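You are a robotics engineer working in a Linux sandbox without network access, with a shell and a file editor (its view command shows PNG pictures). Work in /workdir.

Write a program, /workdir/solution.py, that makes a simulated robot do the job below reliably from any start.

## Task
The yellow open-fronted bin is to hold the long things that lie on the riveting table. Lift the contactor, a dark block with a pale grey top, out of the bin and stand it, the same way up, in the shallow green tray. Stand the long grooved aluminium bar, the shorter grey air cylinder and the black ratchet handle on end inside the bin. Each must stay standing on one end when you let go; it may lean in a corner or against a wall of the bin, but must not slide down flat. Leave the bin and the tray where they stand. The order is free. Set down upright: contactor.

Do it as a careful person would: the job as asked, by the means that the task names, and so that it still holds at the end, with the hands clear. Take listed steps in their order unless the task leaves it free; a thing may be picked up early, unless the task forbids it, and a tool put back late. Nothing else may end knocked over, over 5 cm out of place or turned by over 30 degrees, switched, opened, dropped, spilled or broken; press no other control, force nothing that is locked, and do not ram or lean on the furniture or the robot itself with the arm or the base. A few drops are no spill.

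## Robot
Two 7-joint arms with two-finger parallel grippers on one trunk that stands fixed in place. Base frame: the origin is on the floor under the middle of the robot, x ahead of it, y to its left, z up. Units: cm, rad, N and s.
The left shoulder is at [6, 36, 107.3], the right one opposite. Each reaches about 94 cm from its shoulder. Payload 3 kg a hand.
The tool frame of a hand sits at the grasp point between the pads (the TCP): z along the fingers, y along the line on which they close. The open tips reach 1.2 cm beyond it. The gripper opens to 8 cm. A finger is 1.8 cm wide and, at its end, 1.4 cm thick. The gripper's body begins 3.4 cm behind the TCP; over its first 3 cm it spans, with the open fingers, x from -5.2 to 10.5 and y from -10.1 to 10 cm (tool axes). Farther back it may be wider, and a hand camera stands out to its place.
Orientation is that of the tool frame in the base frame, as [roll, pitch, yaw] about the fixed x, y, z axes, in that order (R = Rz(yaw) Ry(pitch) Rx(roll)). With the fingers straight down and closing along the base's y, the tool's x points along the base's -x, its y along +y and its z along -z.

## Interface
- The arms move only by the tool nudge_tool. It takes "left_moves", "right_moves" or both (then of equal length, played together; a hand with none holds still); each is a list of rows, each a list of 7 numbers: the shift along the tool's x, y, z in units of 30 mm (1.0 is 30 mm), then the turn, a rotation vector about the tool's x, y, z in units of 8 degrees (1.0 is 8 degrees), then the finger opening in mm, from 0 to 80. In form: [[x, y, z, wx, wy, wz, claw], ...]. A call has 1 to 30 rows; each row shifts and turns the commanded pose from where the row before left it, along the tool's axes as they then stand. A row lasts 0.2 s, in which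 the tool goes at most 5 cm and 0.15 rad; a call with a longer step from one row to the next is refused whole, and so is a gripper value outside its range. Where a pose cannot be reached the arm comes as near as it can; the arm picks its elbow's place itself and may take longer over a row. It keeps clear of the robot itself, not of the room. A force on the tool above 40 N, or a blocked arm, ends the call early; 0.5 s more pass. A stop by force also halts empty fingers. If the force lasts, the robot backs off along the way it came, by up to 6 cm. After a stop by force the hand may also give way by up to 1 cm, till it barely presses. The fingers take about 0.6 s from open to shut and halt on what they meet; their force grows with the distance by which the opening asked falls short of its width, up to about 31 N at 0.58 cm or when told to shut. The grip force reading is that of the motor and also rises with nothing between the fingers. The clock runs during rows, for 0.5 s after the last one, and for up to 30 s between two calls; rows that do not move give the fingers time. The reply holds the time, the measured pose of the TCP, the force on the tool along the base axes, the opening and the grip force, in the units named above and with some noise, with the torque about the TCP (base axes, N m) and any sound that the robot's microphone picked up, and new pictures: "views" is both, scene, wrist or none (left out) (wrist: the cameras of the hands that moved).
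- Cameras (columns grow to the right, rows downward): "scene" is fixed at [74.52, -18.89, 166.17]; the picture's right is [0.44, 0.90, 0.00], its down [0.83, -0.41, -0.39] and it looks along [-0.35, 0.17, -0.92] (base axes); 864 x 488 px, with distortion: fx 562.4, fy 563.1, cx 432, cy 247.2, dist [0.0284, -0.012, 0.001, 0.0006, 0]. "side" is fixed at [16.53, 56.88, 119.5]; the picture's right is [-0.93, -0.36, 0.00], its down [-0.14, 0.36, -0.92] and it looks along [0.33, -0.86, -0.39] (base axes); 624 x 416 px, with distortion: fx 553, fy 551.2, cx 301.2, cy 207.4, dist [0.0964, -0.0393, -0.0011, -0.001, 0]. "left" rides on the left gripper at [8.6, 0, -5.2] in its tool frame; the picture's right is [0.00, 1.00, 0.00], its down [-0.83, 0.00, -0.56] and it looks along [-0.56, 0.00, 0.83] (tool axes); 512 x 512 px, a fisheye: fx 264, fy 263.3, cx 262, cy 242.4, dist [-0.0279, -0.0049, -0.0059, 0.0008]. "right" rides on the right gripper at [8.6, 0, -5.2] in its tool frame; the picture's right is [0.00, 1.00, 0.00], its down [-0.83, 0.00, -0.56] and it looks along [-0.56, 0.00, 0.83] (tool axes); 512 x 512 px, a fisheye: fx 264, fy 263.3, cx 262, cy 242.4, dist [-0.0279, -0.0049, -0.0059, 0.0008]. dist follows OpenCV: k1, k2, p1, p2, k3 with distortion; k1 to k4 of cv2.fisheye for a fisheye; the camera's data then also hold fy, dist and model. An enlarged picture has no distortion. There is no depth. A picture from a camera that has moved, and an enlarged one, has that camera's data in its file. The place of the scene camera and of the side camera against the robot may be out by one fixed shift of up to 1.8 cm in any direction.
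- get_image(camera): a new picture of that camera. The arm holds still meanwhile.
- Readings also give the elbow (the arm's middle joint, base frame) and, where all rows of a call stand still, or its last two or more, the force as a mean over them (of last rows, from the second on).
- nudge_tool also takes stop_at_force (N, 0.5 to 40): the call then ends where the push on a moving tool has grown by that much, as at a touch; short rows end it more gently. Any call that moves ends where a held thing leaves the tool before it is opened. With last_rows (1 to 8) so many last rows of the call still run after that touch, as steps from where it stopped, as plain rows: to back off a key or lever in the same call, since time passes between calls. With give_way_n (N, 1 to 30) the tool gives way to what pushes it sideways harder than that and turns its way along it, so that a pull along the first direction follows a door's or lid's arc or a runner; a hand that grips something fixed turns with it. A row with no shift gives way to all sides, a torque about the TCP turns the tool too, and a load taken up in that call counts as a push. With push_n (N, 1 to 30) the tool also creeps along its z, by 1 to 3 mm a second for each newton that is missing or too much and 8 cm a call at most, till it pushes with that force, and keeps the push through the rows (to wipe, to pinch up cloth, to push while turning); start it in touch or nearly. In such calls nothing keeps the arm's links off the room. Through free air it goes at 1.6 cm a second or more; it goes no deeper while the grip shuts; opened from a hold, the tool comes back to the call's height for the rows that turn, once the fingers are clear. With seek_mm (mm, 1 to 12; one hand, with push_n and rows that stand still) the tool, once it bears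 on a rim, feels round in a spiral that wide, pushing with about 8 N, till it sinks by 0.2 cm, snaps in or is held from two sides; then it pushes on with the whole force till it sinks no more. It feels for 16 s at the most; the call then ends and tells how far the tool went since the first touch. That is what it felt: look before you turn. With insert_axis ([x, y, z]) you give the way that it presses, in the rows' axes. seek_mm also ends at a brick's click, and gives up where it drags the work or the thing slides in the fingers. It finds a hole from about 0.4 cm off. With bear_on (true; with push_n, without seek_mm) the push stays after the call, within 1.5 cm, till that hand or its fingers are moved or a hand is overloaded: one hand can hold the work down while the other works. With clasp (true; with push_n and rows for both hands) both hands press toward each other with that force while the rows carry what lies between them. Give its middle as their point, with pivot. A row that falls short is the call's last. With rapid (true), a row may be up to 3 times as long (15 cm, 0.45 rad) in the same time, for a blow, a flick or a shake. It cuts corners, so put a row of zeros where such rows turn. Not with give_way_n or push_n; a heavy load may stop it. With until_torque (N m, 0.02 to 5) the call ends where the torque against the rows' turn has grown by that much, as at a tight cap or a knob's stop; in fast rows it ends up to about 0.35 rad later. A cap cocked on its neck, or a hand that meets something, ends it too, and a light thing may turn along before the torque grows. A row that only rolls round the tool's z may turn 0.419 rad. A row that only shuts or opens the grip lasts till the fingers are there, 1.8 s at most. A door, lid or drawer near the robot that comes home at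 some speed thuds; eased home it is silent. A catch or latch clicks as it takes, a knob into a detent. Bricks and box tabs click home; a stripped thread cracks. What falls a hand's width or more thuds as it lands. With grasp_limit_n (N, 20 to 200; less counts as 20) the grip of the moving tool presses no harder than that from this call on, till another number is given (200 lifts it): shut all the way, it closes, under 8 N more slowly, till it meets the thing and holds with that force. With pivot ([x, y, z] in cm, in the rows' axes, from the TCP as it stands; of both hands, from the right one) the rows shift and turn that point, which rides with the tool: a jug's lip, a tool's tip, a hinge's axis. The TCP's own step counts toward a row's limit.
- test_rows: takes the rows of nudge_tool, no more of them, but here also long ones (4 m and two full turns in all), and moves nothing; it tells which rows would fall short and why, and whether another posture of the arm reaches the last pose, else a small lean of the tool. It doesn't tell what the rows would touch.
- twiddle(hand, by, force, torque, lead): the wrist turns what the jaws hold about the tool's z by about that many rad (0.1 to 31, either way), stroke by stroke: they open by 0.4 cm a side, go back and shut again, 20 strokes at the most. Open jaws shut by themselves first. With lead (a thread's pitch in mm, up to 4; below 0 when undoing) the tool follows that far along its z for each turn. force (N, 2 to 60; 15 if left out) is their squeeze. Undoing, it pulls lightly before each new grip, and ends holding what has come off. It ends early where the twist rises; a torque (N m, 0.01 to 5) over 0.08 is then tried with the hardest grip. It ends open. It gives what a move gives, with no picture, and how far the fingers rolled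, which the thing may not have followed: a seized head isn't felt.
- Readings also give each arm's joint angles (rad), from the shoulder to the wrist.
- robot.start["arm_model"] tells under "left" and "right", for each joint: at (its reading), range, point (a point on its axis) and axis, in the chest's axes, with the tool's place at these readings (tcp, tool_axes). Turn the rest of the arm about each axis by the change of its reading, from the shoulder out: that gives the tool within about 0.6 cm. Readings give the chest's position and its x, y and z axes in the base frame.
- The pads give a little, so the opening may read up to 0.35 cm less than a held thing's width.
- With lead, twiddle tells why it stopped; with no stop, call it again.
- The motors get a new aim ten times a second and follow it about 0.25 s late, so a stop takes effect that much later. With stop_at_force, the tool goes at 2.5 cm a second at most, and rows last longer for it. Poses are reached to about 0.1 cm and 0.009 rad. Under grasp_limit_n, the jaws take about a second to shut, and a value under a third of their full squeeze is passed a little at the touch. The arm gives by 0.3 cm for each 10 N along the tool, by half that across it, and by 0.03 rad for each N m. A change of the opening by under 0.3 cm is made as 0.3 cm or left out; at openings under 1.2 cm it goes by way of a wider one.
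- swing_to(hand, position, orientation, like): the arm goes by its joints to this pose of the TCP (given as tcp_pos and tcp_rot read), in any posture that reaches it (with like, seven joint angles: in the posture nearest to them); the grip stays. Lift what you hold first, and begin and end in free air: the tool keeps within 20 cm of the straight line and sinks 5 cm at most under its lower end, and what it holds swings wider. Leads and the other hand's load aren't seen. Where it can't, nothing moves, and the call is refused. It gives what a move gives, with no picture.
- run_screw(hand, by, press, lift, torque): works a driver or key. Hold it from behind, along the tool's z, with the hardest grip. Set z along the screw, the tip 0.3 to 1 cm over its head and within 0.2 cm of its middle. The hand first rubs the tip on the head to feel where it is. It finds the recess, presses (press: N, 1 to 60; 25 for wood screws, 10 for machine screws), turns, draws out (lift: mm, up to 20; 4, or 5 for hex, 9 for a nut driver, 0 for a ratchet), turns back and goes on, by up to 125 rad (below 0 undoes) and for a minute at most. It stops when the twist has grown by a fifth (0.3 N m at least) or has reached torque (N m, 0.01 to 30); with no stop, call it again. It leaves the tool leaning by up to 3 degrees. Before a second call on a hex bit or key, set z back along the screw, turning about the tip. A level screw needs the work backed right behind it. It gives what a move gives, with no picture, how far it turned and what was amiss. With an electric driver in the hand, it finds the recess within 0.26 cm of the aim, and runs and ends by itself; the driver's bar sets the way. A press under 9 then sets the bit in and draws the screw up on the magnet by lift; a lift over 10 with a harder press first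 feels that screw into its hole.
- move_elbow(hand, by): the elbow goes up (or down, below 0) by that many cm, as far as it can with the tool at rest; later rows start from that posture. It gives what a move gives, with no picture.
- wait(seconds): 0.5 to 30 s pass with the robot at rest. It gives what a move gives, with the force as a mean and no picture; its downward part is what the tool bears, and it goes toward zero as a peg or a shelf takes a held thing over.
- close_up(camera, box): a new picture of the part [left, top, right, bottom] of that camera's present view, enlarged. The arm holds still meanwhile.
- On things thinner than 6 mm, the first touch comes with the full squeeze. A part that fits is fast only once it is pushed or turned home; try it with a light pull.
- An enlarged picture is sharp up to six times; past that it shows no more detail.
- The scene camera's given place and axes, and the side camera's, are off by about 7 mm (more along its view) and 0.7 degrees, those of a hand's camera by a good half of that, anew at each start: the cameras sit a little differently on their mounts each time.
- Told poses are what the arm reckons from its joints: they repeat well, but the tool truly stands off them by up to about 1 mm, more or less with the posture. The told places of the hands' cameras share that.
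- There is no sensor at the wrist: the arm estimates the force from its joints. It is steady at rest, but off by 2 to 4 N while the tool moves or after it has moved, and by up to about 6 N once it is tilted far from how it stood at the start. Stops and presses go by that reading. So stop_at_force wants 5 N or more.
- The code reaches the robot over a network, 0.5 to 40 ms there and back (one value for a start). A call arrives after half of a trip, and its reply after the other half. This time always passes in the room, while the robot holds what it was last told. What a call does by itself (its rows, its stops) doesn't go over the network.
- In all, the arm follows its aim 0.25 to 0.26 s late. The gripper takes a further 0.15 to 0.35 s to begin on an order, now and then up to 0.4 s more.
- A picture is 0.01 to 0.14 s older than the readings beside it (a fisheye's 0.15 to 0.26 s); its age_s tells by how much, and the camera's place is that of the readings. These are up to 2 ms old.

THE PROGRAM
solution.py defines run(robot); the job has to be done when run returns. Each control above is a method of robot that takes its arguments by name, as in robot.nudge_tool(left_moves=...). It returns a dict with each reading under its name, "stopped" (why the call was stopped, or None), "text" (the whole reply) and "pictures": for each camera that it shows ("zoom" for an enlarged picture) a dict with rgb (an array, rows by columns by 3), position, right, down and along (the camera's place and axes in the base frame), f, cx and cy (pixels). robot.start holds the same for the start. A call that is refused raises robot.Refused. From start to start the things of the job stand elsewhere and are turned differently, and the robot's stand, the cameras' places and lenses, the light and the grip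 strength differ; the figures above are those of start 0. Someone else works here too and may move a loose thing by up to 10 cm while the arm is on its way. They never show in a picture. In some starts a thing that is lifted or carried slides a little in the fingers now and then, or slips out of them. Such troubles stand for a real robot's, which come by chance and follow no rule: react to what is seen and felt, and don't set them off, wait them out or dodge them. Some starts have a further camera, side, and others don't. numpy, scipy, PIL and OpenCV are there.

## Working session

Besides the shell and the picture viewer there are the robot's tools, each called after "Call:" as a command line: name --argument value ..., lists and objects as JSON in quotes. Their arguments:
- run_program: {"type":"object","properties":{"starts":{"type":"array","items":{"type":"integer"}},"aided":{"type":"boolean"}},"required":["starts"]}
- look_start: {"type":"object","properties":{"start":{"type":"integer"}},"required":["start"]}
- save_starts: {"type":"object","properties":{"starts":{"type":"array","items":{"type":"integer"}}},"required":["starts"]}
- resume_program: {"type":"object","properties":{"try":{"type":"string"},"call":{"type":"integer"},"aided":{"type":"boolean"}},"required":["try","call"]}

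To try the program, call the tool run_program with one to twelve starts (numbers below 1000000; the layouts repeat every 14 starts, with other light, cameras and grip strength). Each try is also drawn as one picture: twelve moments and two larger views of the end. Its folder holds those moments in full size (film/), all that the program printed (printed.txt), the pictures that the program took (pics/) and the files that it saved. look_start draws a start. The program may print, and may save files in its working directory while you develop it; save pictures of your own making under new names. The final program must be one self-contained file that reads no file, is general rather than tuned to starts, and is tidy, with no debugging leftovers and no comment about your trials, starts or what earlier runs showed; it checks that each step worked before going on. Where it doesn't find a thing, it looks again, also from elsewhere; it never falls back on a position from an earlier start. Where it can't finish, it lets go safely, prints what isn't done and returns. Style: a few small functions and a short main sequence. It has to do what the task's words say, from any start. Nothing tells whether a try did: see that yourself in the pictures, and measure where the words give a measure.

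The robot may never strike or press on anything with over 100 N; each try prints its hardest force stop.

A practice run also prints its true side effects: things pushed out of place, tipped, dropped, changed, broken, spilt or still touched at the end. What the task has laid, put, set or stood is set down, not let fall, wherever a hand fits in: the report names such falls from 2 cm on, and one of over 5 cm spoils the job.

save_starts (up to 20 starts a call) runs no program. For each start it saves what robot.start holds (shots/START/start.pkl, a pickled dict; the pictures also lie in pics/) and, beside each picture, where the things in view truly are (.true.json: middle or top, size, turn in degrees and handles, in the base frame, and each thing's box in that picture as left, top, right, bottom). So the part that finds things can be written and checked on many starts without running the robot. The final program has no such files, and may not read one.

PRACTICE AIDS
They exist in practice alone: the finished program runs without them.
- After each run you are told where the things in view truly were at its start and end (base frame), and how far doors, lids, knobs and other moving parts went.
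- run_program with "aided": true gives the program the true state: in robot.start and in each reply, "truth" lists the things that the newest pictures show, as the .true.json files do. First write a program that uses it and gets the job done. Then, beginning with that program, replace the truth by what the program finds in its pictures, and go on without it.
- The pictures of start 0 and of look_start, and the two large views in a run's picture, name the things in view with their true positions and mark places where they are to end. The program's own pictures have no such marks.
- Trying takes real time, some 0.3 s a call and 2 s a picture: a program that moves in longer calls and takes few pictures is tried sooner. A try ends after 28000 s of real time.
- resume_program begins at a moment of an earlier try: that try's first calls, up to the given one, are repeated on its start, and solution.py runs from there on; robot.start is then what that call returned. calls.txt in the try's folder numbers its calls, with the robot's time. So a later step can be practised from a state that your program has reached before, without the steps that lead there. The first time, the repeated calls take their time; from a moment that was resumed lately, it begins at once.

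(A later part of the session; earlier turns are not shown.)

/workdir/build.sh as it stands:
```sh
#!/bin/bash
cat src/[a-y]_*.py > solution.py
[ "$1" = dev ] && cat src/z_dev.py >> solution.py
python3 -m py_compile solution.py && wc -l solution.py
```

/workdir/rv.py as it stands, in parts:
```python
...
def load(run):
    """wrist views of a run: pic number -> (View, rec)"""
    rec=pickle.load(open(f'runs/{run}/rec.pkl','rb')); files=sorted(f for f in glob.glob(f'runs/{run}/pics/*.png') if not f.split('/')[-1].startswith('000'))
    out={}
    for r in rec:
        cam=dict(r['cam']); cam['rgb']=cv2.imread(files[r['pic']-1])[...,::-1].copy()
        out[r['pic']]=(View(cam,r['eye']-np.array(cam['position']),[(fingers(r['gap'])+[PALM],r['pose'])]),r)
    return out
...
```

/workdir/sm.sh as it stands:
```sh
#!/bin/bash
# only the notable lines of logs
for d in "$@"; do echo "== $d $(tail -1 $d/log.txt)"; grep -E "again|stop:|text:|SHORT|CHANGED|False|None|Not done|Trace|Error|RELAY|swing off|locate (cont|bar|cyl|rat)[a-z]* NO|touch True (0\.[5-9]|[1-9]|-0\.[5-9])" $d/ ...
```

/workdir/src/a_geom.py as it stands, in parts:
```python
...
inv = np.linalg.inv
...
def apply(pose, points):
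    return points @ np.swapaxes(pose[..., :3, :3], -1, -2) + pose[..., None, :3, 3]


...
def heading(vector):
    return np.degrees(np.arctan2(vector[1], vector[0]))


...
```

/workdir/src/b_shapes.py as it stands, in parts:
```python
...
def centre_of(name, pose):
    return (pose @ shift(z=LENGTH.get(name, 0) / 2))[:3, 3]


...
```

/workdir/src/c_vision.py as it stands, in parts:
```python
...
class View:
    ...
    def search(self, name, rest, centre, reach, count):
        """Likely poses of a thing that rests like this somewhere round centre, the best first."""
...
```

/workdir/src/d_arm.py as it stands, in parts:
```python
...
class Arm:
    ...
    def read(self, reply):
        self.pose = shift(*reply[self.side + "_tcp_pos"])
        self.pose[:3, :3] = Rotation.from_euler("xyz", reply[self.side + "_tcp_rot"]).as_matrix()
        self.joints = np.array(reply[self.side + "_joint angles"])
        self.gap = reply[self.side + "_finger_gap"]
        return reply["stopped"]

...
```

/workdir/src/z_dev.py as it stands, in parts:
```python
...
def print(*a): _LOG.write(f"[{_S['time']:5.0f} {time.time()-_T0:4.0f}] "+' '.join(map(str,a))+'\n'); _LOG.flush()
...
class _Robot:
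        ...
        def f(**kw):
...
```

Call:
run_program --starts '[100,101,102,103,104,105,106,107,108,109,110,111]' --aided false

```text
start 100: the program ran to its end; ended at 349 s after 145 calls; force stops 0; side effects: profile on the floor; profile was dropped, not set down; picture: runs/024_start100/film.png
truly, at the start (base frame, cm): contactor middle [66.3, 10.1, 79.0], turned -135.0 degrees; done tray top [60.5, -15.1, 75.3], turned 34.0 degrees; air cylinder middle [41.8, -18.9, 76.3], turned 117.0 degrees; profile offcut middle [53.9, 19.6, 76.5], turned -135.0 degrees; ratchet handle middle [36.6, -0.5, 76.1], turned 32.0 degrees; stacking bin middle [67.7, 8.6, 81.2], turned -135.0 degrees; finished parts tray middle [60.5, -15.1, 76.8], turned 34.0 degrees; spin riveter air valve middle [60.6, -42.7, 81.1], turned to 0.0 degrees (shut 0.0, open 90.0); insulating tape middle [79.8, 20.7, 75.9], turned -135.0 degrees
truly, at the end (base frame, cm): contactor middle [60.9, -15.0, 78.9], turned 123.0 degrees; done tray top [60.5, -15.1, 75.3], turned 34.0 degrees; air cylinder middle [63.7, 12.7, 81.4], turned -136.0 degrees; bin top [67.7, 8.6, 75.4], turned -135.0 degrees; profile offcut middle [57.9, 22.2, 1.5], turned -142.0 degrees; ratchet handle middle [66.9, 7.1, 83.2], turned 165.0 degrees; spin riveter air valve middle [60.6, -42.7, 81.1], turned to 0.0 degrees (shut 0.0, open 90.0)
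truly, parts that move: spin riveter air valve turns from 0 (shut) to 90 (open) degrees: 0 at the start, 0 to 0 on the way, 0 at the end; spin riveter loading slide slides from 0 (shut) to 140 (open) mm: 0 at the start, 0 to 0 on the way, 0 at the end; spin riveter peening head slides from 0 (shut) to 60 (open) mm: 0 at the start, 0 to 0 on the way, 0 at the end

start 101: the program ran to its end; ended at 304 s after 133 calls; force stops 0; side effects: none; picture: runs/024_start101/film.png
truly, at the start (base frame, cm): contactor middle [56.1, 11.8, 79.0], turned -45.0 degrees; done tray top [76.4, 6.4, 75.3], turned -140.0 degrees; air cylinder middle [78.1, -17.8, 76.3], turned 44.0 degrees; bin top [57.5, 13.2, 75.4], turned -45.0 degrees; profile offcut middle [43.4, 4.4, 76.5], turned 146.0 degrees; ratchet handle middle [67.6, -11.8, 76.1], turned -127.0 degrees; stacking bin middle [57.5, 13.2, 81.2], turned -45.0 degrees; insulating tape middle [45.5, 25.2, 75.9], turned -45.0 degrees; finished parts tray middle [76.4, 6.4, 76.8], turned -140.0 degrees
truly, at the end (base frame, cm): contactor middle [76.3, 6.3, 78.9], turned -79.0 degrees; done tray top [76.4, 6.4, 75.3], turned -140.0 degrees; air cylinder middle [53.4, 9.0, 81.4], turned -45.0 degrees; bin top [57.5, 13.2, 75.4], turned -45.0 degrees; profile offcut middle [59.0, 19.2, 84.3], turned 142.0 degrees; ratchet handle middle [56.2, 14.6, 83.2], turned 142.0 degrees; insulating tape middle [45.5, 25.2, 75.9], turned -45.0 degrees
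truly, parts that move: spin riveter air valve turns from 0 (shut) to 90 (open) degrees: 0 at the start, 0 to 0 on the way, 0 at the end; spin riveter loading slide slides from 0 (shut) to 140 (open) mm: 0 at the start, 0 to 0 on the way, 0 at the end; spin riveter peening head slides from 0 (shut) to 60 (open) mm: 0 at the start, 0 to 0 on the way, 0 at the end

start 102: the program ran to its end; ended at 344 s after 149 calls; force stops 0; side effects: none; picture: runs/024_start102/film.png
truly, at the start (base frame, cm): contactor middle [74.3, 13.5, 79.0], turned -135.0 degrees; done tray top [61.2, -13.9, 75.3], turned -115.0 degrees; air cylinder middle [40.8, -9.0, 76.3], turned 130.0 degrees; profile offcut middle [59.5, 8.3, 76.5], turned 130.0 degrees; ratchet handle middle [47.4, 5.7, 76.1], turned 0.0 degrees; finished parts tray middle [61.2, -13.9, 76.8], turned -115.0 degrees; spin riveter air valve middle [64.1, -39.1, 81.1], turned to 0.0 degrees (shut 0.0, open 90.0); stacking bin middle [75.7, 12.1, 81.2], turned -135.0 degrees; spin riveter peening head middle [89.8, -46.0, 98.9], slid to 0.0 (shut 0.0, open 6.0); spin riveter loading slide middle [88.7, -47.1, 79.7], slid to 0.0 (shut 0.0, open 14.0); insulating tape middle [87.8, 24.1, 75.9], turned -135.0 degrees
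truly, at the end (base frame, cm): contactor middle [61.2, -14.2, 78.9], turned -175.0 degrees; done tray top [61.2, -13.9, 75.3], turned -115.0 degrees; air cylinder middle [71.4, 16.0, 81.4], turned -135.0 degrees; bin top [75.7, 12.1, 75.4], turned -135.0 degrees; profile offcut middle [77.1, 5.9, 84.3], turned -140.0 degrees; ratchet handle middle [74.5, 10.6, 83.2], turned -140.0 degrees; spin riveter air valve middle [64.1, -39.1, 81.1], turned to 0.0 degrees (shut 0.0, open 90.0)
truly, parts that move: spin riveter air valve turns from 0 (shut) to 90 (open) degrees: 0 at the start, 0 to 0 on the way, 0 at the end; spin riveter peening head slides from 0 (shut) to 60 (open) mm: 0 at the start, 0 to 0 on the way, 0 at the end; spin riveter loading slide slides from 0 (shut) to 140 (open) mm: 0 at the start, 0 to 0 on the way, 0 at the end

start 103: the program ran to its end; ended at 443 s after 197 calls; force stops 0; side effects: none; picture: runs/024_start103/film.png
truly, at the start (base frame, cm): contactor middle [70.8, 10.0, 79.0], turned -135.0 degrees; done tray top [68.6, -13.0, 75.3], turned -136.0 degrees; air cylinder middle [40.5, -19.1, 76.3], turned 145.0 degrees; profile offcut middle [53.4, 16.5, 76.5], turned -137.0 degrees; ratchet handle middle [49.6, -1.9, 76.1], turned -96.0 degrees; spin riveter air valve middle [60.6, -42.7, 81.1], turned to 0.0 degrees (shut 0.0, open 90.0); finished parts tray middle [68.6, -13.0, 76.8], turned -136.0 degrees; stacking bin middle [72.2, 8.6, 81.2], turned -135.0 degrees; insulating tape middle [84.2, 20.6, 75.9], turned -135.0 degrees; spin riveter peening head middle [86.3, -49.5, 98.9], slid to 0.0 (shut 0.0, open 6.0)
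truly, at the end (base frame, cm): contactor middle [66.9, -15.2, 78.9], turned 134.0 degrees; done tray top [68.6, -13.0, 75.3], turned -136.0 degrees; air cylinder middle [67.9, 12.5, 81.4], turned -45.0 degrees; bin top [72.2, 8.6, 75.4], turned -135.0 degrees; profile offcut middle [78.2, 6.7, 84.3], turned 75.0 degrees; ratchet handle middle [70.9, 7.1, 83.2], turned 76.0 degrees; spin riveter air valve middle [60.6, -42.7, 81.1], turned to 0.0 degrees (shut 0.0, open 90.0)
truly, parts that move: spin riveter air valve turns from 0 (shut) to 90 (open) degrees: 0 at the start, 0 to 0 on the way, 0 at the end; spin riveter peening head slides from 0 (shut) to 60 (open) mm: 0 at the start, 0 to 0 on the way, 0 at the end; spin riveter loading slide slides from 0 (shut) to 140 (open) mm: 0 at the start, 0 to 0 on the way, 0 at the end

start 104: the program ran to its end; ended at 254 s after 118 calls; force stops 0; side effects: none; picture: runs/024_start104/film.png
truly, at the start (base frame, cm): contactor middle [69.1, 8.3, 79.0], turned -135.0 degrees; done tray top [57.1, -20.8, 75.3], turned 40.0 degrees; air cylinder middle [32.5, -9.0, 76.3], turned -110.0 degrees; bin top [70.5, 6.9, 75.4], turned -135.0 degrees; profile offcut middle [63.4, 24.9, 76.5], turned -154.0 degrees; ratchet handle middle [46.4, 1.4, 76.1], turned -163.0 degrees; spin riveter air valve middle [64.1, -39.1, 81.1], turned to 0.0 degrees (shut 0.0, open 90.0); finished parts tray middle [57.1, -20.8, 76.8], turned 40.0 degrees; stacking bin middle [70.5, 6.9, 81.2], turned -135.0 degrees; spin riveter peening head middle [89.8, -45.9, 98.9], slid to 0.0 (shut 0.0, open 6.0); insulating tape middle [82.5, 18.9, 75.9], turned -135.0 degrees; spin riveter loading slide middle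 [88.7, -47.1, 79.7], slid to 0.0 (shut 0.0, open 14.0)
truly, at the end (base frame, cm): contactor middle [57.5, -20.7, 78.9], turned 130.0 degrees; done tray top [57.1, -20.8, 75.3], turned 40.0 degrees; air cylinder middle [66.2, 11.2, 81.4], turned -135.0 degrees; bin top [70.5, 6.9, 75.4], turned -135.0 degrees; profile offcut middle [76.4, 5.7, 84.3], turned -106.0 degrees; ratchet handle middle [69.1, 5.8, 83.2], turned 75.0 degrees; spin riveter air valve middle [64.1, -39.1, 81.1], turned to 0.0 degrees (shut 0.0, open 90.0)
truly, parts that move: spin riveter air valve turns from 0 (shut) to 90 (open) degrees: 0 at the start, 0 to 0 on the way, 0 at the end; spin riveter peening head slides from 0 (shut) to 60 (open) mm: 0 at the start, 0 to 0 on the way, 0 at the end; spin riveter loading slide slides from 0 (shut) to 140 (open) mm: 0 at the start, 0 to 0 on the way, 0 at the end

start 105: the program ran to its end; ended at 253 s after 109 calls; force stops 0; side effects: none; picture: runs/024_start105/film.png
truly, at the start (base frame, cm): contactor middle [67.1, 6.3, 79.0], turned -135.0 degrees; done tray top [53.7, -16.4, 75.3], turned 47.0 degrees; air cylinder middle [31.0, -8.3, 76.3], turned 115.0 degrees; profile offcut middle [50.9, 13.4, 76.5], turned -122.0 degrees; ratchet handle middle [41.0, -0.5, 76.1], turned 111.0 degrees; spin riveter air valve middle [64.1, -39.1, 81.1], turned to 0.0 degrees (shut 0.0, open 90.0); stacking bin middle [68.5, 4.9, 81.2], turned -135.0 degrees; finished parts tray middle [53.7, -16.4, 76.8], turned 47.0 degrees; insulating tape middle [80.5, 16.9, 75.9], turned -135.0 degrees; spin riveter peening head middle [89.8, -45.9, 98.9], slid to 0.0 (shut 0.0, open 6.0); spin riveter loading slide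 middle [88.7, -47.1, 79.7], slid to 0.0 (shut 0.0, open 14.0)
truly, at the end (base frame, cm): contactor middle [53.8, -16.3, 78.9], turned -133.0 degrees; done tray top [53.7, -16.4, 75.3], turned 47.0 degrees; air cylinder middle [64.4, 8.8, 81.4], turned -135.0 degrees; bin top [68.5, 4.9, 75.4], turned -135.0 degrees; profile offcut middle [74.6, 3.2, 84.3], turned 49.0 degrees; ratchet handle middle [69.8, 6.0, 83.2], turned 50.0 degrees; spin riveter air valve middle [64.1, -39.1, 81.1], turned to 0.0 degrees (shut 0.0, open 90.0)
truly, parts that move: spin riveter air valve turns from 0 (shut) to 90 (open) degrees: 0 at the start, 0 to 0 on the way, 0 at the end; spin riveter peening head slides from 0 (shut) to 60 (open) mm: 0 at the start, 0 to 0 on the way, 0 at the end; spin riveter loading slide slides from 0 (shut) to 140 (open) mm: 0 at the start, 0 to 0 on the way, 0 at the end

start 106: the program ran to its end; ended at 244 s after 111 calls; force stops 0; side effects: none; picture: runs/024_start106/film.png
truly, at the start (base frame, cm): contactor middle [79.6, 11.7, 79.0], turned -135.0 degrees; done tray top [63.3, -20.7, 75.3], turned 70.0 degrees; air cylinder middle [40.8, -16.6, 76.3], turned -17.0 degrees; profile offcut middle [67.2, 21.3, 76.5], turned -135.0 degrees; ratchet handle middle [64.5, 2.7, 76.1], turned -117.0 degrees; finished parts tray middle [63.3, -20.7, 76.8], turned 70.0 degrees; spin riveter air valve middle [67.6, -42.7, 81.1], turned to 0.0 degrees (shut 0.0, open 90.0); stacking bin middle [81.0, 10.3, 81.2], turned -135.0 degrees; spin riveter peening head middle [93.3, -49.5, 98.9], slid to 0.0 (shut 0.0, open 6.0); spin riveter loading slide middle [92.2, -50.6, 79.7], slid to 0.0 (shut 0.0, open 14.0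)
truly, at the end (base frame, cm): contactor middle [63.4, -21.2, 78.9], turned 129.0 degrees; done tray top [63.3, -20.7, 75.3], turned 69.0 degrees; air cylinder middle [77.0, 14.2, 81.4], turned -135.0 degrees; bin top [81.2, 10.4, 75.4], turned -136.0 degrees; profile offcut middle [82.6, 4.0, 84.3], turned -138.0 degrees; ratchet handle middle [79.9, 8.8, 83.2], turned -138.0 degrees; spin riveter air valve middle [67.6, -42.7, 81.1], turned to 0.0 degrees (shut 0.0, open 90.0)
truly, parts that move: spin riveter air valve turns from 0 (shut) to 90 (open) degrees: 0 at the start, 0 to 0 on the way, 0 at the end; spin riveter peening head slides from 0 (shut) to 60 (open) mm: 0 at the start, 0 to 0 on the way, 0 at the end; spin riveter loading slide slides from 0 (shut) to 140 (open) mm: 0 at the start, 0 to 0 on the way, 0 at the end

start 107: the program ran to its end; ended at 288 s after 137 calls; force stops 0; side effects: none; picture: runs/024_start107/film.png
truly, at the start (base frame, cm): contactor middle [77.5, 9.6, 79.0], turned -135.0 degrees; done tray top [61.0, -23.2, 75.3], turned 55.0 degrees; air cylinder middle [43.6, -20.2, 76.3], turned 22.0 degrees; profile offcut middle [67.3, 21.4, 76.5], turned -140.0 degrees; ratchet handle middle [57.6, -1.2, 76.1], turned -105.0 degrees; finished parts tray middle [61.0, -23.2, 76.8], turned 55.0 degrees; spin riveter air valve middle [67.6, -42.7, 81.1], turned to 0.0 degrees (shut 0.0, open 90.0); stacking bin middle [78.9, 8.2, 81.2], turned -135.0 degrees; spin riveter peening head middle [93.3, -49.5, 98.9], slid to 0.0 (shut 0.0, open 6.0); insulating tape middle [90.9, 20.2, 75.9], turned -135.0 degrees; spin riveter loading slide middle [92.2, -50.6, 79.7], slid to 0.0 (shut 0.0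, open 14.0)
truly, at the end (base frame, cm): contactor middle [61.2, -23.3, 78.9], turned 146.0 degrees; done tray top [61.0, -23.2, 75.3], turned 55.0 degrees; air cylinder middle [74.5, 12.4, 81.4], turned -135.0 degrees; bin top [78.9, 8.2, 75.4], turned -135.0 degrees; profile offcut middle [84.8, 6.7, 84.3], turned -103.0 degrees; ratchet handle middle [77.6, 6.9, 83.2], turned 78.0 degrees; spin riveter air valve middle [67.6, -42.7, 81.1], turned to 0.0 degrees (shut 0.0, open 90.0)
truly, parts that move: spin riveter air valve turns from 0 (shut) to 90 (open) degrees: 0 at the start, 0 to 0 on the way, 0 at the end; spin riveter peening head slides from 0 (shut) to 60 (open) mm: 0 at the start, 0 to 0 on the way, 0 at the end; spin riveter loading slide slides from 0 (shut) to 140 (open) mm: 0 at the start, 0 to 0 on the way, 0 at the end

start 108: the program ran to its end; ended at 425 s after 180 calls; force stops 0; side effects: none; picture: runs/024_start108/film.png
truly, at the start (base frame, cm): contactor middle [73.5, 5.7, 79.0], turned -135.0 degrees; done tray top [61.1, -21.4, 75.3], turned -158.0 degrees; air cylinder middle [48.1, -17.4, 76.3], turned 33.0 degrees; bin top [75.0, 4.2, 75.4], turned -135.0 degrees; profile offcut middle [77.7, 27.4, 76.5], turned 139.0 degrees; ratchet handle middle [52.8, -4.5, 76.1], turned 47.0 degrees; finished parts tray middle [61.1, -21.4, 76.8], turned -158.0 degrees; spin riveter air valve middle [71.2, -39.1, 81.1], turned to 0.0 degrees (shut 0.0, open 90.0); stacking bin middle [75.0, 4.2, 81.2], turned -135.0 degrees
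truly, at the end (base frame, cm): contactor middle [61.7, -21.0, 78.9], turned 173.0 degrees; done tray top [61.1, -21.4, 75.3], turned -158.0 degrees; air cylinder middle [70.8, 8.2, 81.4], turned -134.0 degrees; bin top [75.0, 4.2, 75.4], turned -135.0 degrees; profile offcut middle [81.3, 2.7, 84.3], turned 48.0 degrees; ratchet handle middle [76.5, 5.4, 83.2], turned 48.0 degrees
truly, parts that move: spin riveter air valve turns from 0 (shut) to 90 (open) degrees: 0 at the start, 0 to 0 on the way, 0 at the end; spin riveter loading slide slides from 0 (shut) to 140 (open) mm: 0 at the start, 0 to 0 on the way, 0 at the end; spin riveter peening head slides from 0 (shut) to 60 (open) mm: 0 at the start, 0 to 0 on the way, 0 at the end

start 109: the program ran to its end; ended at 293 s after 114 calls; force stops 0; side effects: none; picture: runs/024_start109/film.png
truly, at the start (base frame, cm): contactor middle [63.6, -4.2, 79.0], turned -135.0 degrees; done tray top [55.8, -32.0, 75.3], turned 43.0 degrees; air cylinder middle [35.6, -24.2, 76.3], turned -45.0 degrees; bin top [65.1, -5.6, 75.4], turned -135.0 degrees; profile offcut middle [46.5, -5.3, 76.5], turned 150.0 degrees; ratchet handle middle [36.9, -14.3, 76.1], turned 109.0 degrees; spin riveter air valve middle [64.1, -46.2, 81.1], turned to 0.0 degrees (shut 0.0, open 90.0); finished parts tray middle [55.8, -32.0, 76.8], turned 43.0 degrees; stacking bin middle [65.1, -5.6, 81.2], turned -135.0 degrees; insulating tape middle [77.1, 6.4, 75.9], turned -135.0 degrees; spin riveter peening head middle [89.8, -53.0, 98.9], slid to 0.0 (shut 0.0, open 6.0); spin riveter loading slide middle [88.7, -54.2, 79.7], slid to 0.0 (shut 0.0, open 14.0)
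truly, at the end (base frame, cm): contactor middle [56.1, -32.2, 78.9], turned 133.0 degrees; done tray top [55.8, -32.0, 75.3], turned 43.0 degrees; air cylinder middle [61.0, -1.8, 81.4], turned -135.0 degrees; bin top [65.1, -5.6, 75.4], turned -135.0 degrees; profile offcut middle [71.1, -7.2, 84.3], turned 50.0 degrees; ratchet handle middle [66.3, -4.6, 83.2], turned 50.0 degrees; spin riveter air valve middle [64.1, -46.2, 81.1], turned to 0.0 degrees (shut 0.0, open 90.0); finished parts tray middle [55.8, -32.0, 76.8], turned 43.0 degrees
truly, parts that move: spin riveter air valve turns from 0 (shut) to 90 (open) degrees: 0 at the start, 0 to 0 on the way, 0 at the end; spin riveter peening head slides from 0 (shut) to 60 (open) mm: 0 at the start, 0 to 0 on the way, 0 at the end; spin riveter loading slide slides from 0 (shut) to 140 (open) mm: 0 at the start, 0 to 0 on the way, 0 at the end

start 110: the program ran to its end; ended at 283 s after 128 calls; force stops 0; side effects: none; picture: runs/024_start110/film.png
truly, at the start (base frame, cm): contactor middle [72.5, 11.8, 79.0], turned -135.0 degrees; done tray top [54.9, -23.0, 75.3], turned 26.0 degrees; air cylinder middle [34.5, -6.1, 76.3], turned 143.0 degrees; profile offcut middle [56.7, 16.7, 76.5], turned -130.0 degrees; ratchet handle middle [44.4, 2.2, 76.1], turned 157.0 degrees; finished parts tray middle [54.9, -23.0, 76.8], turned 26.0 degrees; spin riveter air valve middle [60.6, -42.7, 81.1], turned to 0.0 degrees (shut 0.0, open 90.0); spin riveter peening head middle [86.3, -49.5, 98.9], slid to 0.0 (shut 0.0, open 6.0); stacking bin middle [74.0, 10.3, 81.2], turned -135.0 degrees; spin riveter loading slide middle [85.1, -50.6, 79.7], slid to 0.0 (shut 0.0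, open 14.0)
truly, at the end (base frame, cm): contactor middle [55.2, -23.1, 78.9], turned 146.0 degrees; done tray top [54.9, -23.0, 75.3], turned 26.0 degrees; air cylinder middle [69.8, 14.8, 81.4], turned -135.0 degrees; bin top [74.0, 10.3, 75.4], turned -135.0 degrees; profile offcut middle [80.2, 9.0, 84.3], turned 58.0 degrees; ratchet handle middle [73.1, 9.2, 83.2], turned 59.0 degrees; spin riveter air valve middle [60.6, -42.7, 81.1], turned to 0.0 degrees (shut 0.0, open 90.0)
truly, parts that move: spin riveter air valve turns from 0 (shut) to 90 (open) degrees: 0 at the start, 0 to 0 on the way, 0 at the end; spin riveter peening head slides from 0 (shut) to 60 (open) mm: 0 at the start, 0 to 0 on the way, 0 at the end; spin riveter loading slide slides from 0 (shut) to 140 (open) mm: 0 at the start, 0 to 0 on the way, 0 at the end

start 111: the program ran to its end; ended at 367 s after 176 calls; force stops 0; side effects: none; picture: runs/024_start111/film.png
truly, at the start (base frame, cm): contactor middle [71.8, 14.0, 79.0], turned -90.0 degrees; done tray top [80.6, -7.1, 75.3], turned 94.0 degrees; air cylinder middle [51.8, -3.9, 76.3], turned -51.0 degrees; bin top [73.8, 14.0, 75.4], turned -90.0 degrees; profile offcut middle [51.9, 18.9, 76.5], turned -73.0 degrees; ratchet handle middle [59.0, -20.9, 76.1], turned -46.0 degrees; insulating tape middle [73.8, 31.0, 75.9], turned -90.0 degrees; stacking bin middle [73.8, 14.0, 81.2], turned -90.0 degrees; finished parts tray middle [80.6, -7.1, 76.8], turned 94.0 degrees
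truly, at the end (base frame, cm): contactor middle [80.6, -7.0, 78.9], turned 153.0 degrees; done tray top [80.6, -7.1, 75.3], turned 93.0 degrees; air cylinder middle [68.3, 13.7, 81.4], turned -91.0 degrees; bin top [73.8, 14.0, 75.4], turned -90.0 degrees; profile offcut middle [79.6, 10.5, 84.3], turned 90.0 degrees; ratchet handle middle [74.2, 12.1, 83.2], turned -90.0 degrees
truly, parts that move: spin riveter air valve turns from 0 (shut) to 90 (open) degrees: 0 at the start, 0 to 0 on the way, 0 at the end; spin riveter loading slide slides from 0 (shut) to 140 (open) mm: 0 at the start, 0 to 0 on the way, 0 at the end; spin riveter peening head slides from 0 (shut) to 60 (open) mm: 0 at the start, 0 to 0 on the way, 0 at the end
```

```bash
cd /workdir && cp -r src src_024 && ./sm.sh runs/024_start*; cat runs/024_start100/log.txt | cut -c1-150 | sed -n 1,90p
```

```text
== runs/024_start100 [  349 1111] END
98 stop: row 5 (left hand): the held thing left the tool [[50.8, 16.33, 84.39]]
98 AGAIN: the bar slipped out
142 stop: row 5 (left hand): the held thing left the tool [[50.31, 18.07, 83.72]]
142 text: heard: thud, thud
143 AGAIN: the bar slipped out
169 p21 locate bar NO 0.35/0.20 d34 
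169 AGAIN: the bar is not where it was
178 p22 locate bar NO 0.21/0.00 d90 
186 p23 locate bar NO 0.72/0.69 d31 
195 p24 locate bar NO 0.27/0.23 d65 
204 p25 locate bar NO 0.21/0.07 d36 
211 p26 locate bar NO 0.28/0.13 d51 
216 p27 locate bar NO 0.56/0.42 d32 
222 p28 locate bar NO 0.09/0.00 d44 
345 PLAN None
349 Not done: the bar is not seen standing in its place
== runs/024_start101 [  304 1096] END
186 PLAN ('cylinder', 'right', 'RELAY', 0.0)
299 PLAN None
== runs/024_start102 [  344 1194] END
174 PLAN ('ratchet', 'right', 'RELAY', 0.0)
292 swing off 0.23
339 PLAN None
== runs/024_start103 [  443 1447] END
47 PLAN ('contactor', 'left', 'RELAY', 0.2)
94 stop: row 8 (left hand): the held thing left the tool [[69.21, 8.33, 94.72]]
94 AGAIN: the contactor slipped out
204 AGAIN: the bar has to be taken another way
327 stop: row 11 (left hand): the held thing left the tool; the comma [[41.54, -17.27, 83.18]]
327 AGAIN: the cylinder slipped out
439 PLAN None
== runs/024_start104 [  254  859] END
140 AGAIN: the ratchet has to be taken another way
250 PLAN None
== runs/024_start105 [  252  880] END
247 PLAN None
== runs/024_start106 [  244  831] END
96 p12 locate ratchet NO 0.68/0.67 d40 
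159 p23 locate ratchet NO 0.56/0.33 d11 
240 PLAN None
== runs/024_start107 [  288  956] END
182 PLAN ('cylinder', 'left', 'RELAY', 0.0)
284 PLAN None
== runs/024_start108 [  425 1420] END
137 PLAN ('ratchet', 'right', 'RELAY', 0.0)
254 PLAN ('cylinder', 'left', 'RELAY', 0.0)
349 stop: row 9 (left hand): the held thing left the tool [[52.98, -5.27, 83.04]]
350 AGAIN: the cylinder slipped out
421 PLAN None
== runs/024_start109 [  293  997] END
106 p11 locate cylinder NO 0.52/0.36 d42 
288 PLAN None
== runs/024_start110 [  284  934] END
170 p24 locate cylinder NO 0.52/0.27 d38 
280 PLAN None
== runs/024_start111 [  367 1141] END
5 p1 locate bar NO 0.45/0.00 d114 
59 AGAIN: the contactor could not be set down in its place
68 PLAN ('contactor', 'left', 'RELAY', 0.2)
157 stop: row 4 (right hand): the held thing left the tool; the comma [[68.56, -3.72, 86.48]]
158 AGAIN: the contactor slipped out
361 PLAN None
[    0    1] cal left [-0.37  0.51  0.62] 1.03
[    0    1] cal right [-0.14 -0.37  0.79] 0.99
[    4   15]   p1 locate bin ok 0.88/0.54 d104 
[    4   19]   p1 locate tray ok 1.13/0.52 d100 
[    4   25]   p1 locate tape ok 0.95/0.00 d112 
[    4   29]   p1 locate contactor ok 1.00/0.00 d100 
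[    4   32]   p1 locate bar ok 0.83/0.00 d99 
[    4   44]   p1 locate cylinder ok 0.80/0.54 d93 
[    4   48]   p1 locate ratchet ok 1.43/0.00 d92 
[    4   59] PLAN ('contactor', 'left', 'final', 0.2, [0.1, 0.3, 0.3, 1.9, -0.3, 1.0, -1.7])
[   32  117]   p2 locate bin ok 1.14/0.84 d34 
[   32  120]   p2 locate tape ok 1.25/0.00 d34 
[   32  124]   p2 locate bar ok 0.96/0.65 d36 
[   32  128]   p2 locate contactor ok 1.08/0.00 d30 
[   39  144]   p3 locate contactor ok 1.20/0.00 d20 
[   43  155]   p4 locate contactor ok 1.29/0.31 d15 
[   48  165]   p5 locate contactor ok 1.32/0.00 d12 
[   48  165]   picked gap 3.39 q [0.2, 0.7, 0.2, 1.8, -0.5, 0.7, -1.5]
[   48  166]   way 21 top 14.6 at [21.8 11.7]
[   53  185]   p6 locate tray ok 0.68/0.48 d34 
[   53  185]   p6 held contactor  gap3.39 z14.6 
[   58  199]   p7 locate tray ok 0.94/0.63 d19 
[   58  199]   p7 held contactor  gap3.39 z5.4 
[   58  199]   way 7 top 5.8 at [21.5 12.2]
[   62  212]   p8 locate tray ok 1.02/0.00 d16 
[   62  212]   p8 held contactor  gap3.39 z2.0 
[   67  232]   touch True -0.09
[   68  238]   p9 locate tray ok 0.94/0.00 d15 
[   68  238]   p9 held contactor  gap3.39 z0.2 
[   74  250]   p10 stands contactor True 1.13 
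[   74  253] PLAN ('bar', 'left', 'final', 1, [-0.1, -0.2, 0.7, 2.5, -0.9, 0.9, -1.1])
[   81  273]   p11 locate bin ok 0.88/0.49 d40 
[   81  274]   p11 locate bar ok 1.24/0.00 d35 
[   85  286]   p12 locate bar ok 1.20/0.00 d20 
[   90  298]   p13 locate bar ok 1.72/0.00 d14 
[   94  312]   p14 locate bar ok 1.74/1.20 d11 
[   94  312]   picked gap 3.01 q [0.1, 0.6, 0.6, 2.3, -1.6, 1.1, -0.4]
[   94  313]   way 39 top 9.1 at [3.2 5.6]
[   98  325]    stop: nudge_tool stopped in row 5 (left hand): the held thing left the tool; the comman [[50.8, 16.33, 84.39]]
[   98  326] Starting the step again: the bar slipped out
[  106  349]   p15 locate tape ok 0.94/0.00 d112 
[  106  354]   p15 locate bar ok 1.02/0.23 d99 
[  106  357] PLAN ('bar', 'left', 'final', 2, [-0.2, -0.3, 0.8, 2.5, -0.8, 0.9, -1.2])
[  121  389]   p16 locate bin ok 0.88/0.49 d41 
[  121  392]   p16 locate bar ok 1.17/0.25 d35 
[  126  409]   p17 locate bar ok 1.27/0.14 d20 
[  132  423]   p18 locate bar ok 1.54/1.17 d14 
[  138  440]   p19 locate bar ok 1.75/1.20 d10 
[  138  440]   picked gap 3.01 q [-0.0, 0.6, 0.6, 2.4, -1.6, 1.0, -0.4]
[  138  440]   way 37 top 7.3 at [3.2 5.6]
[  142  452]    stop: nudge_tool stopped in row 5 (left hand): the held thing left the tool; the comman [[50.31, 18.07, 83.72]]
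[  142  452]    text: heard: thud, thud
[  143  454] Starting the step again: the bar slipped out
[  150  475]   p20 locate tape ok 0.94/0.00 d112 
[  150  479]   p20 locate bar ok 0.76/0.22 d90 
[  150  485] PLAN ('bar', 'left', 'final', 0.6, [1.0, 0.6, 0.0, 1.3, 0.1, 1.8, 0.3])
[  169  532]   p21 locate cylinder ok 0.70/0.37 d36 
[  169  534]   p21 locate ratchet ok 1.15/0.61 d38 
[  169  537]   p21 locate bar NO 0.35/0.20 d34 
[  169  537] Starting the step again: the bar is not where it was
[  178  563]   p22 locate bar NO 0.21/0.00 d90 
[  186  584]   p23 locate bar NO 0.72/0.69 d31 
[  195  610]   p24 locate bar NO 0.27/0.23 d65 
[  204  636]   p25 locate bar NO 0.21/0.07 d36 
[  211  658]   p26 locate bar NO 0.28/0.13 d51 
[  216  679]   p27 locate bar NO 0.56/0.42 d32 
[  222  696]   p28 locate bar NO 0.09/0.00 d44 
[  222  706] PLAN ('ratchet', 'left', 'final', 2.5, [1.4, 0.1, -0.8, 2.2, 0.6, 1.3, 0.8])
[  234  743]   p29 locate cylinder ok 0.75/0.47 d39 
[  234  745]   p29 locate ratchet ok 1.41/0.71 d34 
[  240  757]   p30 locate ratchet ok 1.29/0.61 d19 
[  244  769]   p31 locate ratchet ok 1.38/0.64 d13 
[  249  785]   p32 locate ratchet ok 0.99/0.55 d9 
[  249  785]   picked gap 2.31 q [1.2, 0.7, -0.6, 2.1, 1.1, 1.1, 0.4]
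[  249  787]   way 43 top 7.5 at [1.8 0.2]
[  261  834]   p33 locate bin ok 0.96/0.31 d28 
[  261  835]   p33 locate tray ok 0.58/0.00 d43 
[  261  837]   p33 held ratchet 1.36 a-4.1 s-0.2 | 1.40 a-3.9 s-0.2 |  gap2.31 z7.6 
[  266  860]   p34 locate tray NO 0.06/0.00 d22 
[  266  862]   p34 held ratchet 1.30 a-3.5 s-0.2 | 1.32 a-3.3 s-0.2 |  gap2.31 z2.0 
[  272  880]   touch True 0.07
[  273  884]   p35 locate tray NO 0.00/0.00 d33 
[  273  885]   p35 held ratchet 1.15 a-3.5 s-0.1 | 1.19 a-2.5 s-0.2 |  gap2.31 z0.5 
[  279  903]   p36 stands ratchet True 0.83 
[  279  906] PLAN ('cylinder', 'left', 'final', 0.6, [0.6, 0.2, 0.4, 2.2, 0.0, 0.2, -3.3])
[  295  941]   p37 locate tray ok 1.04/0.00 d40 
[  295  944]   p37 locate cylinder ok 0.72/0.48 d34 
[  300  955]   p38 locate cylinder ok 1.00/0.58 d19 
[  305  971]   p39 locate cylinder ok 1.02/0.68 d13 
[  312  989]   p40 locate cylinder ok 0.84/0.46 d10 
```

View /workdir/runs/024_start100/film.png

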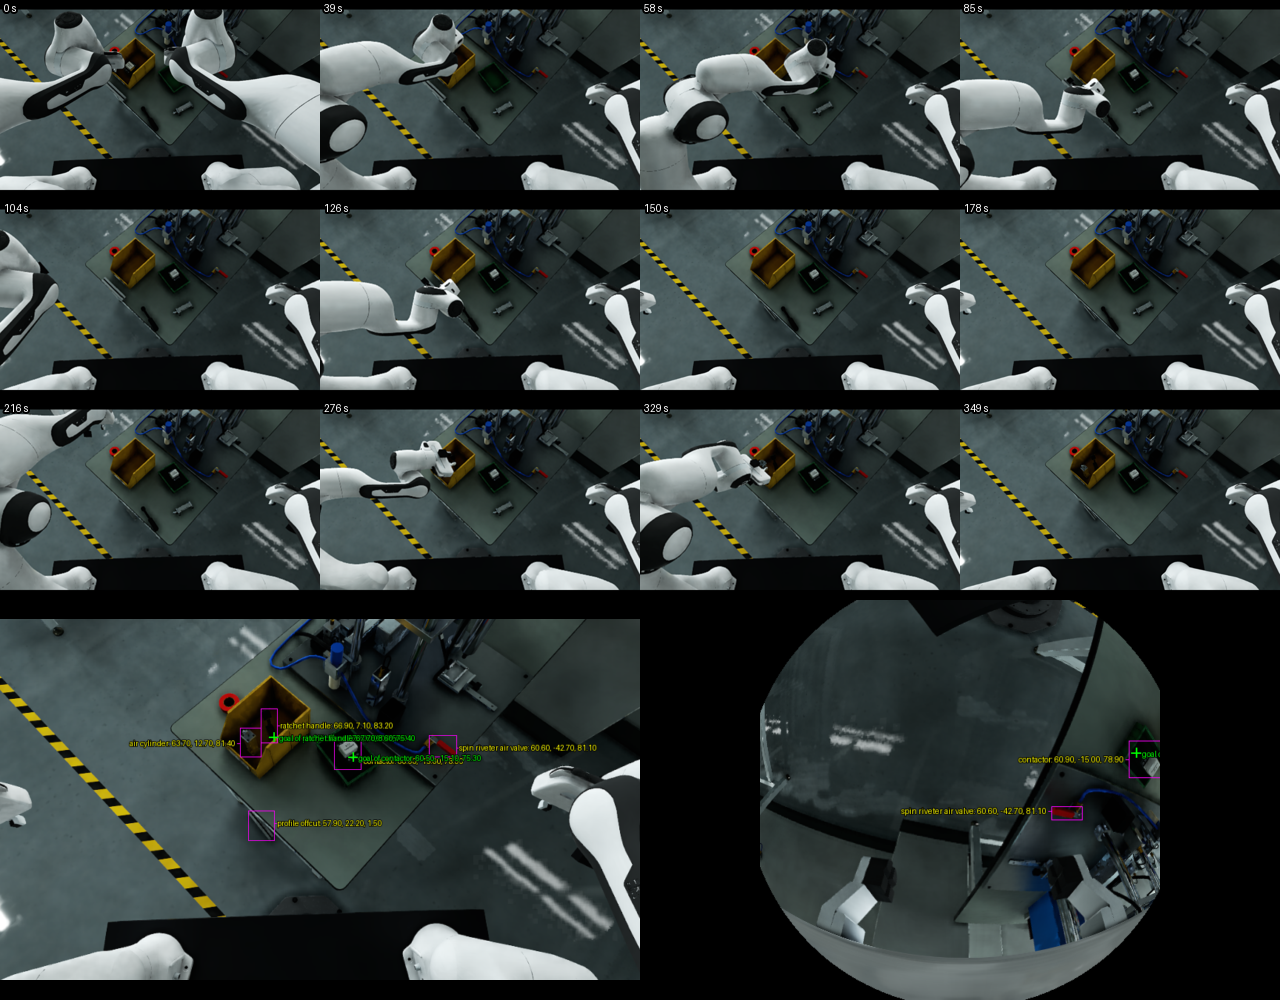

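```bash
cd /workdir && cat > s9.py <<'EOF'
import re,glob,pickle,numpy as np,sys
exec(''.join(open(f).read() for f in sorted(glob.glob('src/[a-g]_*.py'))))
for d in sorted(glob.glob('runs/019*')+glob.glob('runs/02[0-9]*')):
    try: L=open(d+'/log.txt').read().split('\n'); R=pickle.load(open(d+'/rec.pkl','rb'))
    except Exception as e: continue
    pic=0; hand=None; plan=''
    for l in L:
        m=re.search(r' p(\d+) ',l)
        if m: pic=int(m[1])
        if 'PLAN' in l: plan='relay' if 'RELAY' in l else 'final'
        m=re.search(r'held thing left.*\[\[(.*)\]\]',l)
        if m: hand=np.array(eval(m[1]))
        m=re.search(r'the (\w+) slipped out',l)
        if m and m[1]!='contactor':
            n=m[1]; b=[r for r in R if r['pic']<=pic][-1]; a=[r for r in R if r['pic']>pic and n in r['things']]
            B=inv(b['things']['bin']); f=lambda p:apply(B,p)[0].round(0)
            o=b['things'][n]
            s=f"{d[5:]:14}{n:9}{plan} from {f(centre_of(n,o))} hd{heading((B@o)[:3,2]):5.0f} hand {f(hand) if hand is not None else None}"
            if a: p=a[0]['things'][n]; s+=f" -> {f(centre_of(n,p))} hd{heading((B@p)[:3,2]):5.0f}"
            print(s); hand=None
EOF
python3 s9.py
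```

```text
019_start10   bar      final from [-18. -14.   1.] hd   95 hand [-23. -13.  14.] -> [-22. -14.   2.] hd -169
019_start10   bar      final from [-16. -13.   2.] hd -120 hand [-13.  -9.  20.] -> [-19.  -2.   2.] hd  139
019_start10   cylinder relay from [20. -9.  1.] hd    0 hand [19. -9.  4.] -> [19. -9.  1.] hd    1
019_start19   ratchet  final from [23. -9.  1.] hd   39 hand [  6. -14.  19.] -> [ 20. -10.   1.] hd   60
019_start19   cylinder final from [42. -3.  1.] hd  -80 hand [42. -2.  6.] -> [42. -3.  1.] hd  -85
019_start19   cylinder final from [42. -3.  1.] hd  -85 hand [19. -8.  8.] -> [21. -9.  1.] hd -150
019_start3    ratchet  final from [ 25. -11.   1.] hd  -82 hand [ 29. -13.   7.] -> [ 27. -11.   1.] hd  -75
019_start5    cylinder final from [36. -6.  1.] hd  -80 hand [35. -5.  7.] -> [35. -5.  1.] hd  -81
019_start5    cylinder final from [35. -5.  1.] hd  -81 hand [27. -8.  8.] -> [28. -8.  1.] hd  -91
019_start7    ratchet  final from [ 23. -16.   1.] hd -115 hand [ 12. -14.  14.] -> [  9. -18.   1.] hd -154
019_start7    ratchet  final from [  9. -17.   1.] hd -153 hand [  5. -20.   7.] -> [  9. -18.   1.] hd -154
019_start7    cylinder final from [ 36. -17.   1.] hd -110 hand [ 25. -15.   9.] -> [ 27. -17.   1.] hd -142
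019_start7    cylinder final from [ 27. -16.   1.] hd -142 hand [ 17. -14.   9.] -> [ 18. -15.   1.] hd -168
019_start7    cylinder relay from [ 18. -14.   1.] hd -169 hand [ 19. -13.   4.] -> [ 18. -14.   1.] hd -172
019_start8    cylinder final from [47. -9.  1.] hd  118 hand [ 35. -10.   9.] -> [37. -9.  1.] hd  116
021_start10   cylinder relay from [34. -4.  1.] hd  169 hand [32. -6.  4.] -> [33. -4.  1.] hd -173
023_start3    bar      final from [ -4. -16.   2.] hd   11 hand [ -3. -16.  14.] -> [ -2. -16.   2.] hd   10
023_start3    ratchet  final from [ 25. -11.   1.] hd  -82 hand [ 13. -10.  14.]
023_start3    cylinder relay from [36. -8.  1.] hd   89 hand [35. -7.  4.] -> [37. -7.  1.] hd   88
023_start3    cylinder final from [28. -8.  1.] hd   -0 hand [27. -8.  6.] -> [28. -8.  1.] hd   -1
023_start3    cylinder final from [27. -8.  1.] hd   -1 hand [ 20. -10.   9.] -> [26. -9.  1.] hd   20
023_start32   bar      final from [14. -9.  2.] hd  -96 hand [12. -7. 17.] -> [ 14. -11.   1.] hd  -98
023_start32   bar      final from [ 13. -11.   1.] hd  -98 hand [ 13. -12.  12.] -> [14. -9.  2.] hd   82
023_start32   bar      final from [ 14. -10.   2.] hd   82 hand [12. -9. 17.] -> [ 13. -12.   1.] hd  -99
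023_start32   ratchet  relay from [ 25. -16.   1.] hd  135 hand [ 25. -12.   4.] -> [ 27. -10.   1.] hd   75
023_start32   ratchet  relay from [ 26. -10.   3.] hd   62 hand [ 21. -12.   4.] -> [ 25. -10.   1.] hd   36
023_start32   ratchet  relay from [ 24. -10.   1.] hd   36 hand [ 18. -13.   4.] -> [ 23. -11.   1.] hd   17
024_start100  bar      final from [  2. -17.   2.] hd -180 hand [  7. -17.   9.] -> [  2. -17.   2.] hd -180
024_start100  bar      final from [  2. -17.   2.] hd  180 hand [  6. -19.   9.] -> [45. -9.  2.] hd  -89
024_start103  cylinder final from [42. -3.  1.] hd  -80 hand [40. -3.  8.] -> [39. -4.  1.] hd  -71
024_start108  cylinder final from [24. -9.  1.] hd  -30 hand [22. -9.  8.] -> [22. -8.  1.] hd  -30
```

```bash
cd /workdir && ls runs/024_start100/pics | sed -n 14,26p; ls runs/024_start100/film; sed -n 48,62p runs/024_start100/calls.txt | cut -c1-200; cat mont.py; cat resume.sh
```

```text
011_left.png
013_left.json
013_left.png
017_left.json
017_left.png
021_left.json
021_left.png
025_left.json
025_left.png
028_left.json
028_left.png
033_left.json
033_left.png
00_0s.png
01_39s.png
02_58s.png
03_85s.png
04_104s.png
05_126s.png
06_150s.png
07_178s.png
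08_216s.png
09_276s.png
10_329s.png
11_349s.png
48 106.1 s swing_to
49 106.1 s get_image
50 117.7 s swing_to
51 119.4 s swing_to
52 120.9 s nudge_tool
53 120.9 s get_image
54 126.1 s nudge_tool
55 126.1 s get_image
56 131.8 s nudge_tool
57 131.8 s get_image
58 135.8 s nudge_tool
59 137.7 s nudge_tool
60 137.7 s get_image
61 141.8 s nudge_tool
62 142.6 s nudge_tool
import sys,cv2,numpy as np
def mont(ims,out,cols=3,w=560,gamma=0.6):
    T=[]
    for im in ims:
        if isinstance(im,str): im=cv2.imread(im)
        h=int(im.shape[0]*w/im.shape[1]); im=cv2.resize(im,(w,h),interpolation=cv2.INTER_CUBIC if im.shape[1]<w else cv2.INTER_AREA)
        T.append((255*(im/255.)**gamma).astype(np.uint8))
    while len(T)%cols: T.append(np.zeros_like(T[0]))
    R=[]
    for i in range(0,len(T),cols):
        H=max(t.shape[0] for t in T[i:i+cols])
        R.append(np.hstack([np.pad(t,((0,H-t.shape[0]),(0,0),(0,0))) for t in T[i:i+cols]]))
    cv2.imwrite(out,np.vstack(R))
if __name__=='__main__':
    mont(sys.argv[4:],sys.argv[1],int(sys.argv[2]),int(sys.argv[3]))
#!/bin/bash
# resume.sh start 'extra line' : a dev build that can begin in the middle of a try
./build.sh dev
python3 - "$1" "$2" <<'P' >> solution.py
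import pickle,sys,json,numpy as np
m=pickle.load(open(f'shots/{sys.argv[1]}/start.pkl','rb'))['arm_model']
print('_M=',json.loads(json.dumps(m,default=lambda a:np.asarray(a).tolist())))
print('''_i=_Robot.__init__
def _j(s,r):
    _i(s,r); s.start=dict(r.start); s.start.setdefault('arm_model',_M); s.start['pictures']={h:r.get_image(camera=h)['pictures'][h] for h in ('left','right')}
_Robot.__init__=_j''')
print(sys.argv[2])
P
```

```bash
cd /workdir && ls runs/024_start100/pics | grep png | sed -n 14,24p | tr '\n' ' '; P=runs/024_start100/pics; python3 mont.py m.png 2 600 $P/053_left.png $P/060_left.png runs/024_start100/film/04_104s.png runs/024_start100/film/06_150s.png 2>&1 | tail -1
```

```text
037_left.png 043_left.png 046_left.png 048_left.png 052_left.png 061_scene.png 066_left.png 069_left.png 071_left.png 075_left.png 083_scene.png AttributeError: 'NoneType' object has no attribute 'shape'
```

```bash
cd /workdir && P=runs/024_start100/pics; python3 mont.py m.png 2 600 $P/052_left.png $P/075_left.png $P/061_scene.png $P/083_scene.png 2>&1 | tail -1
```

```text
(no output)
```

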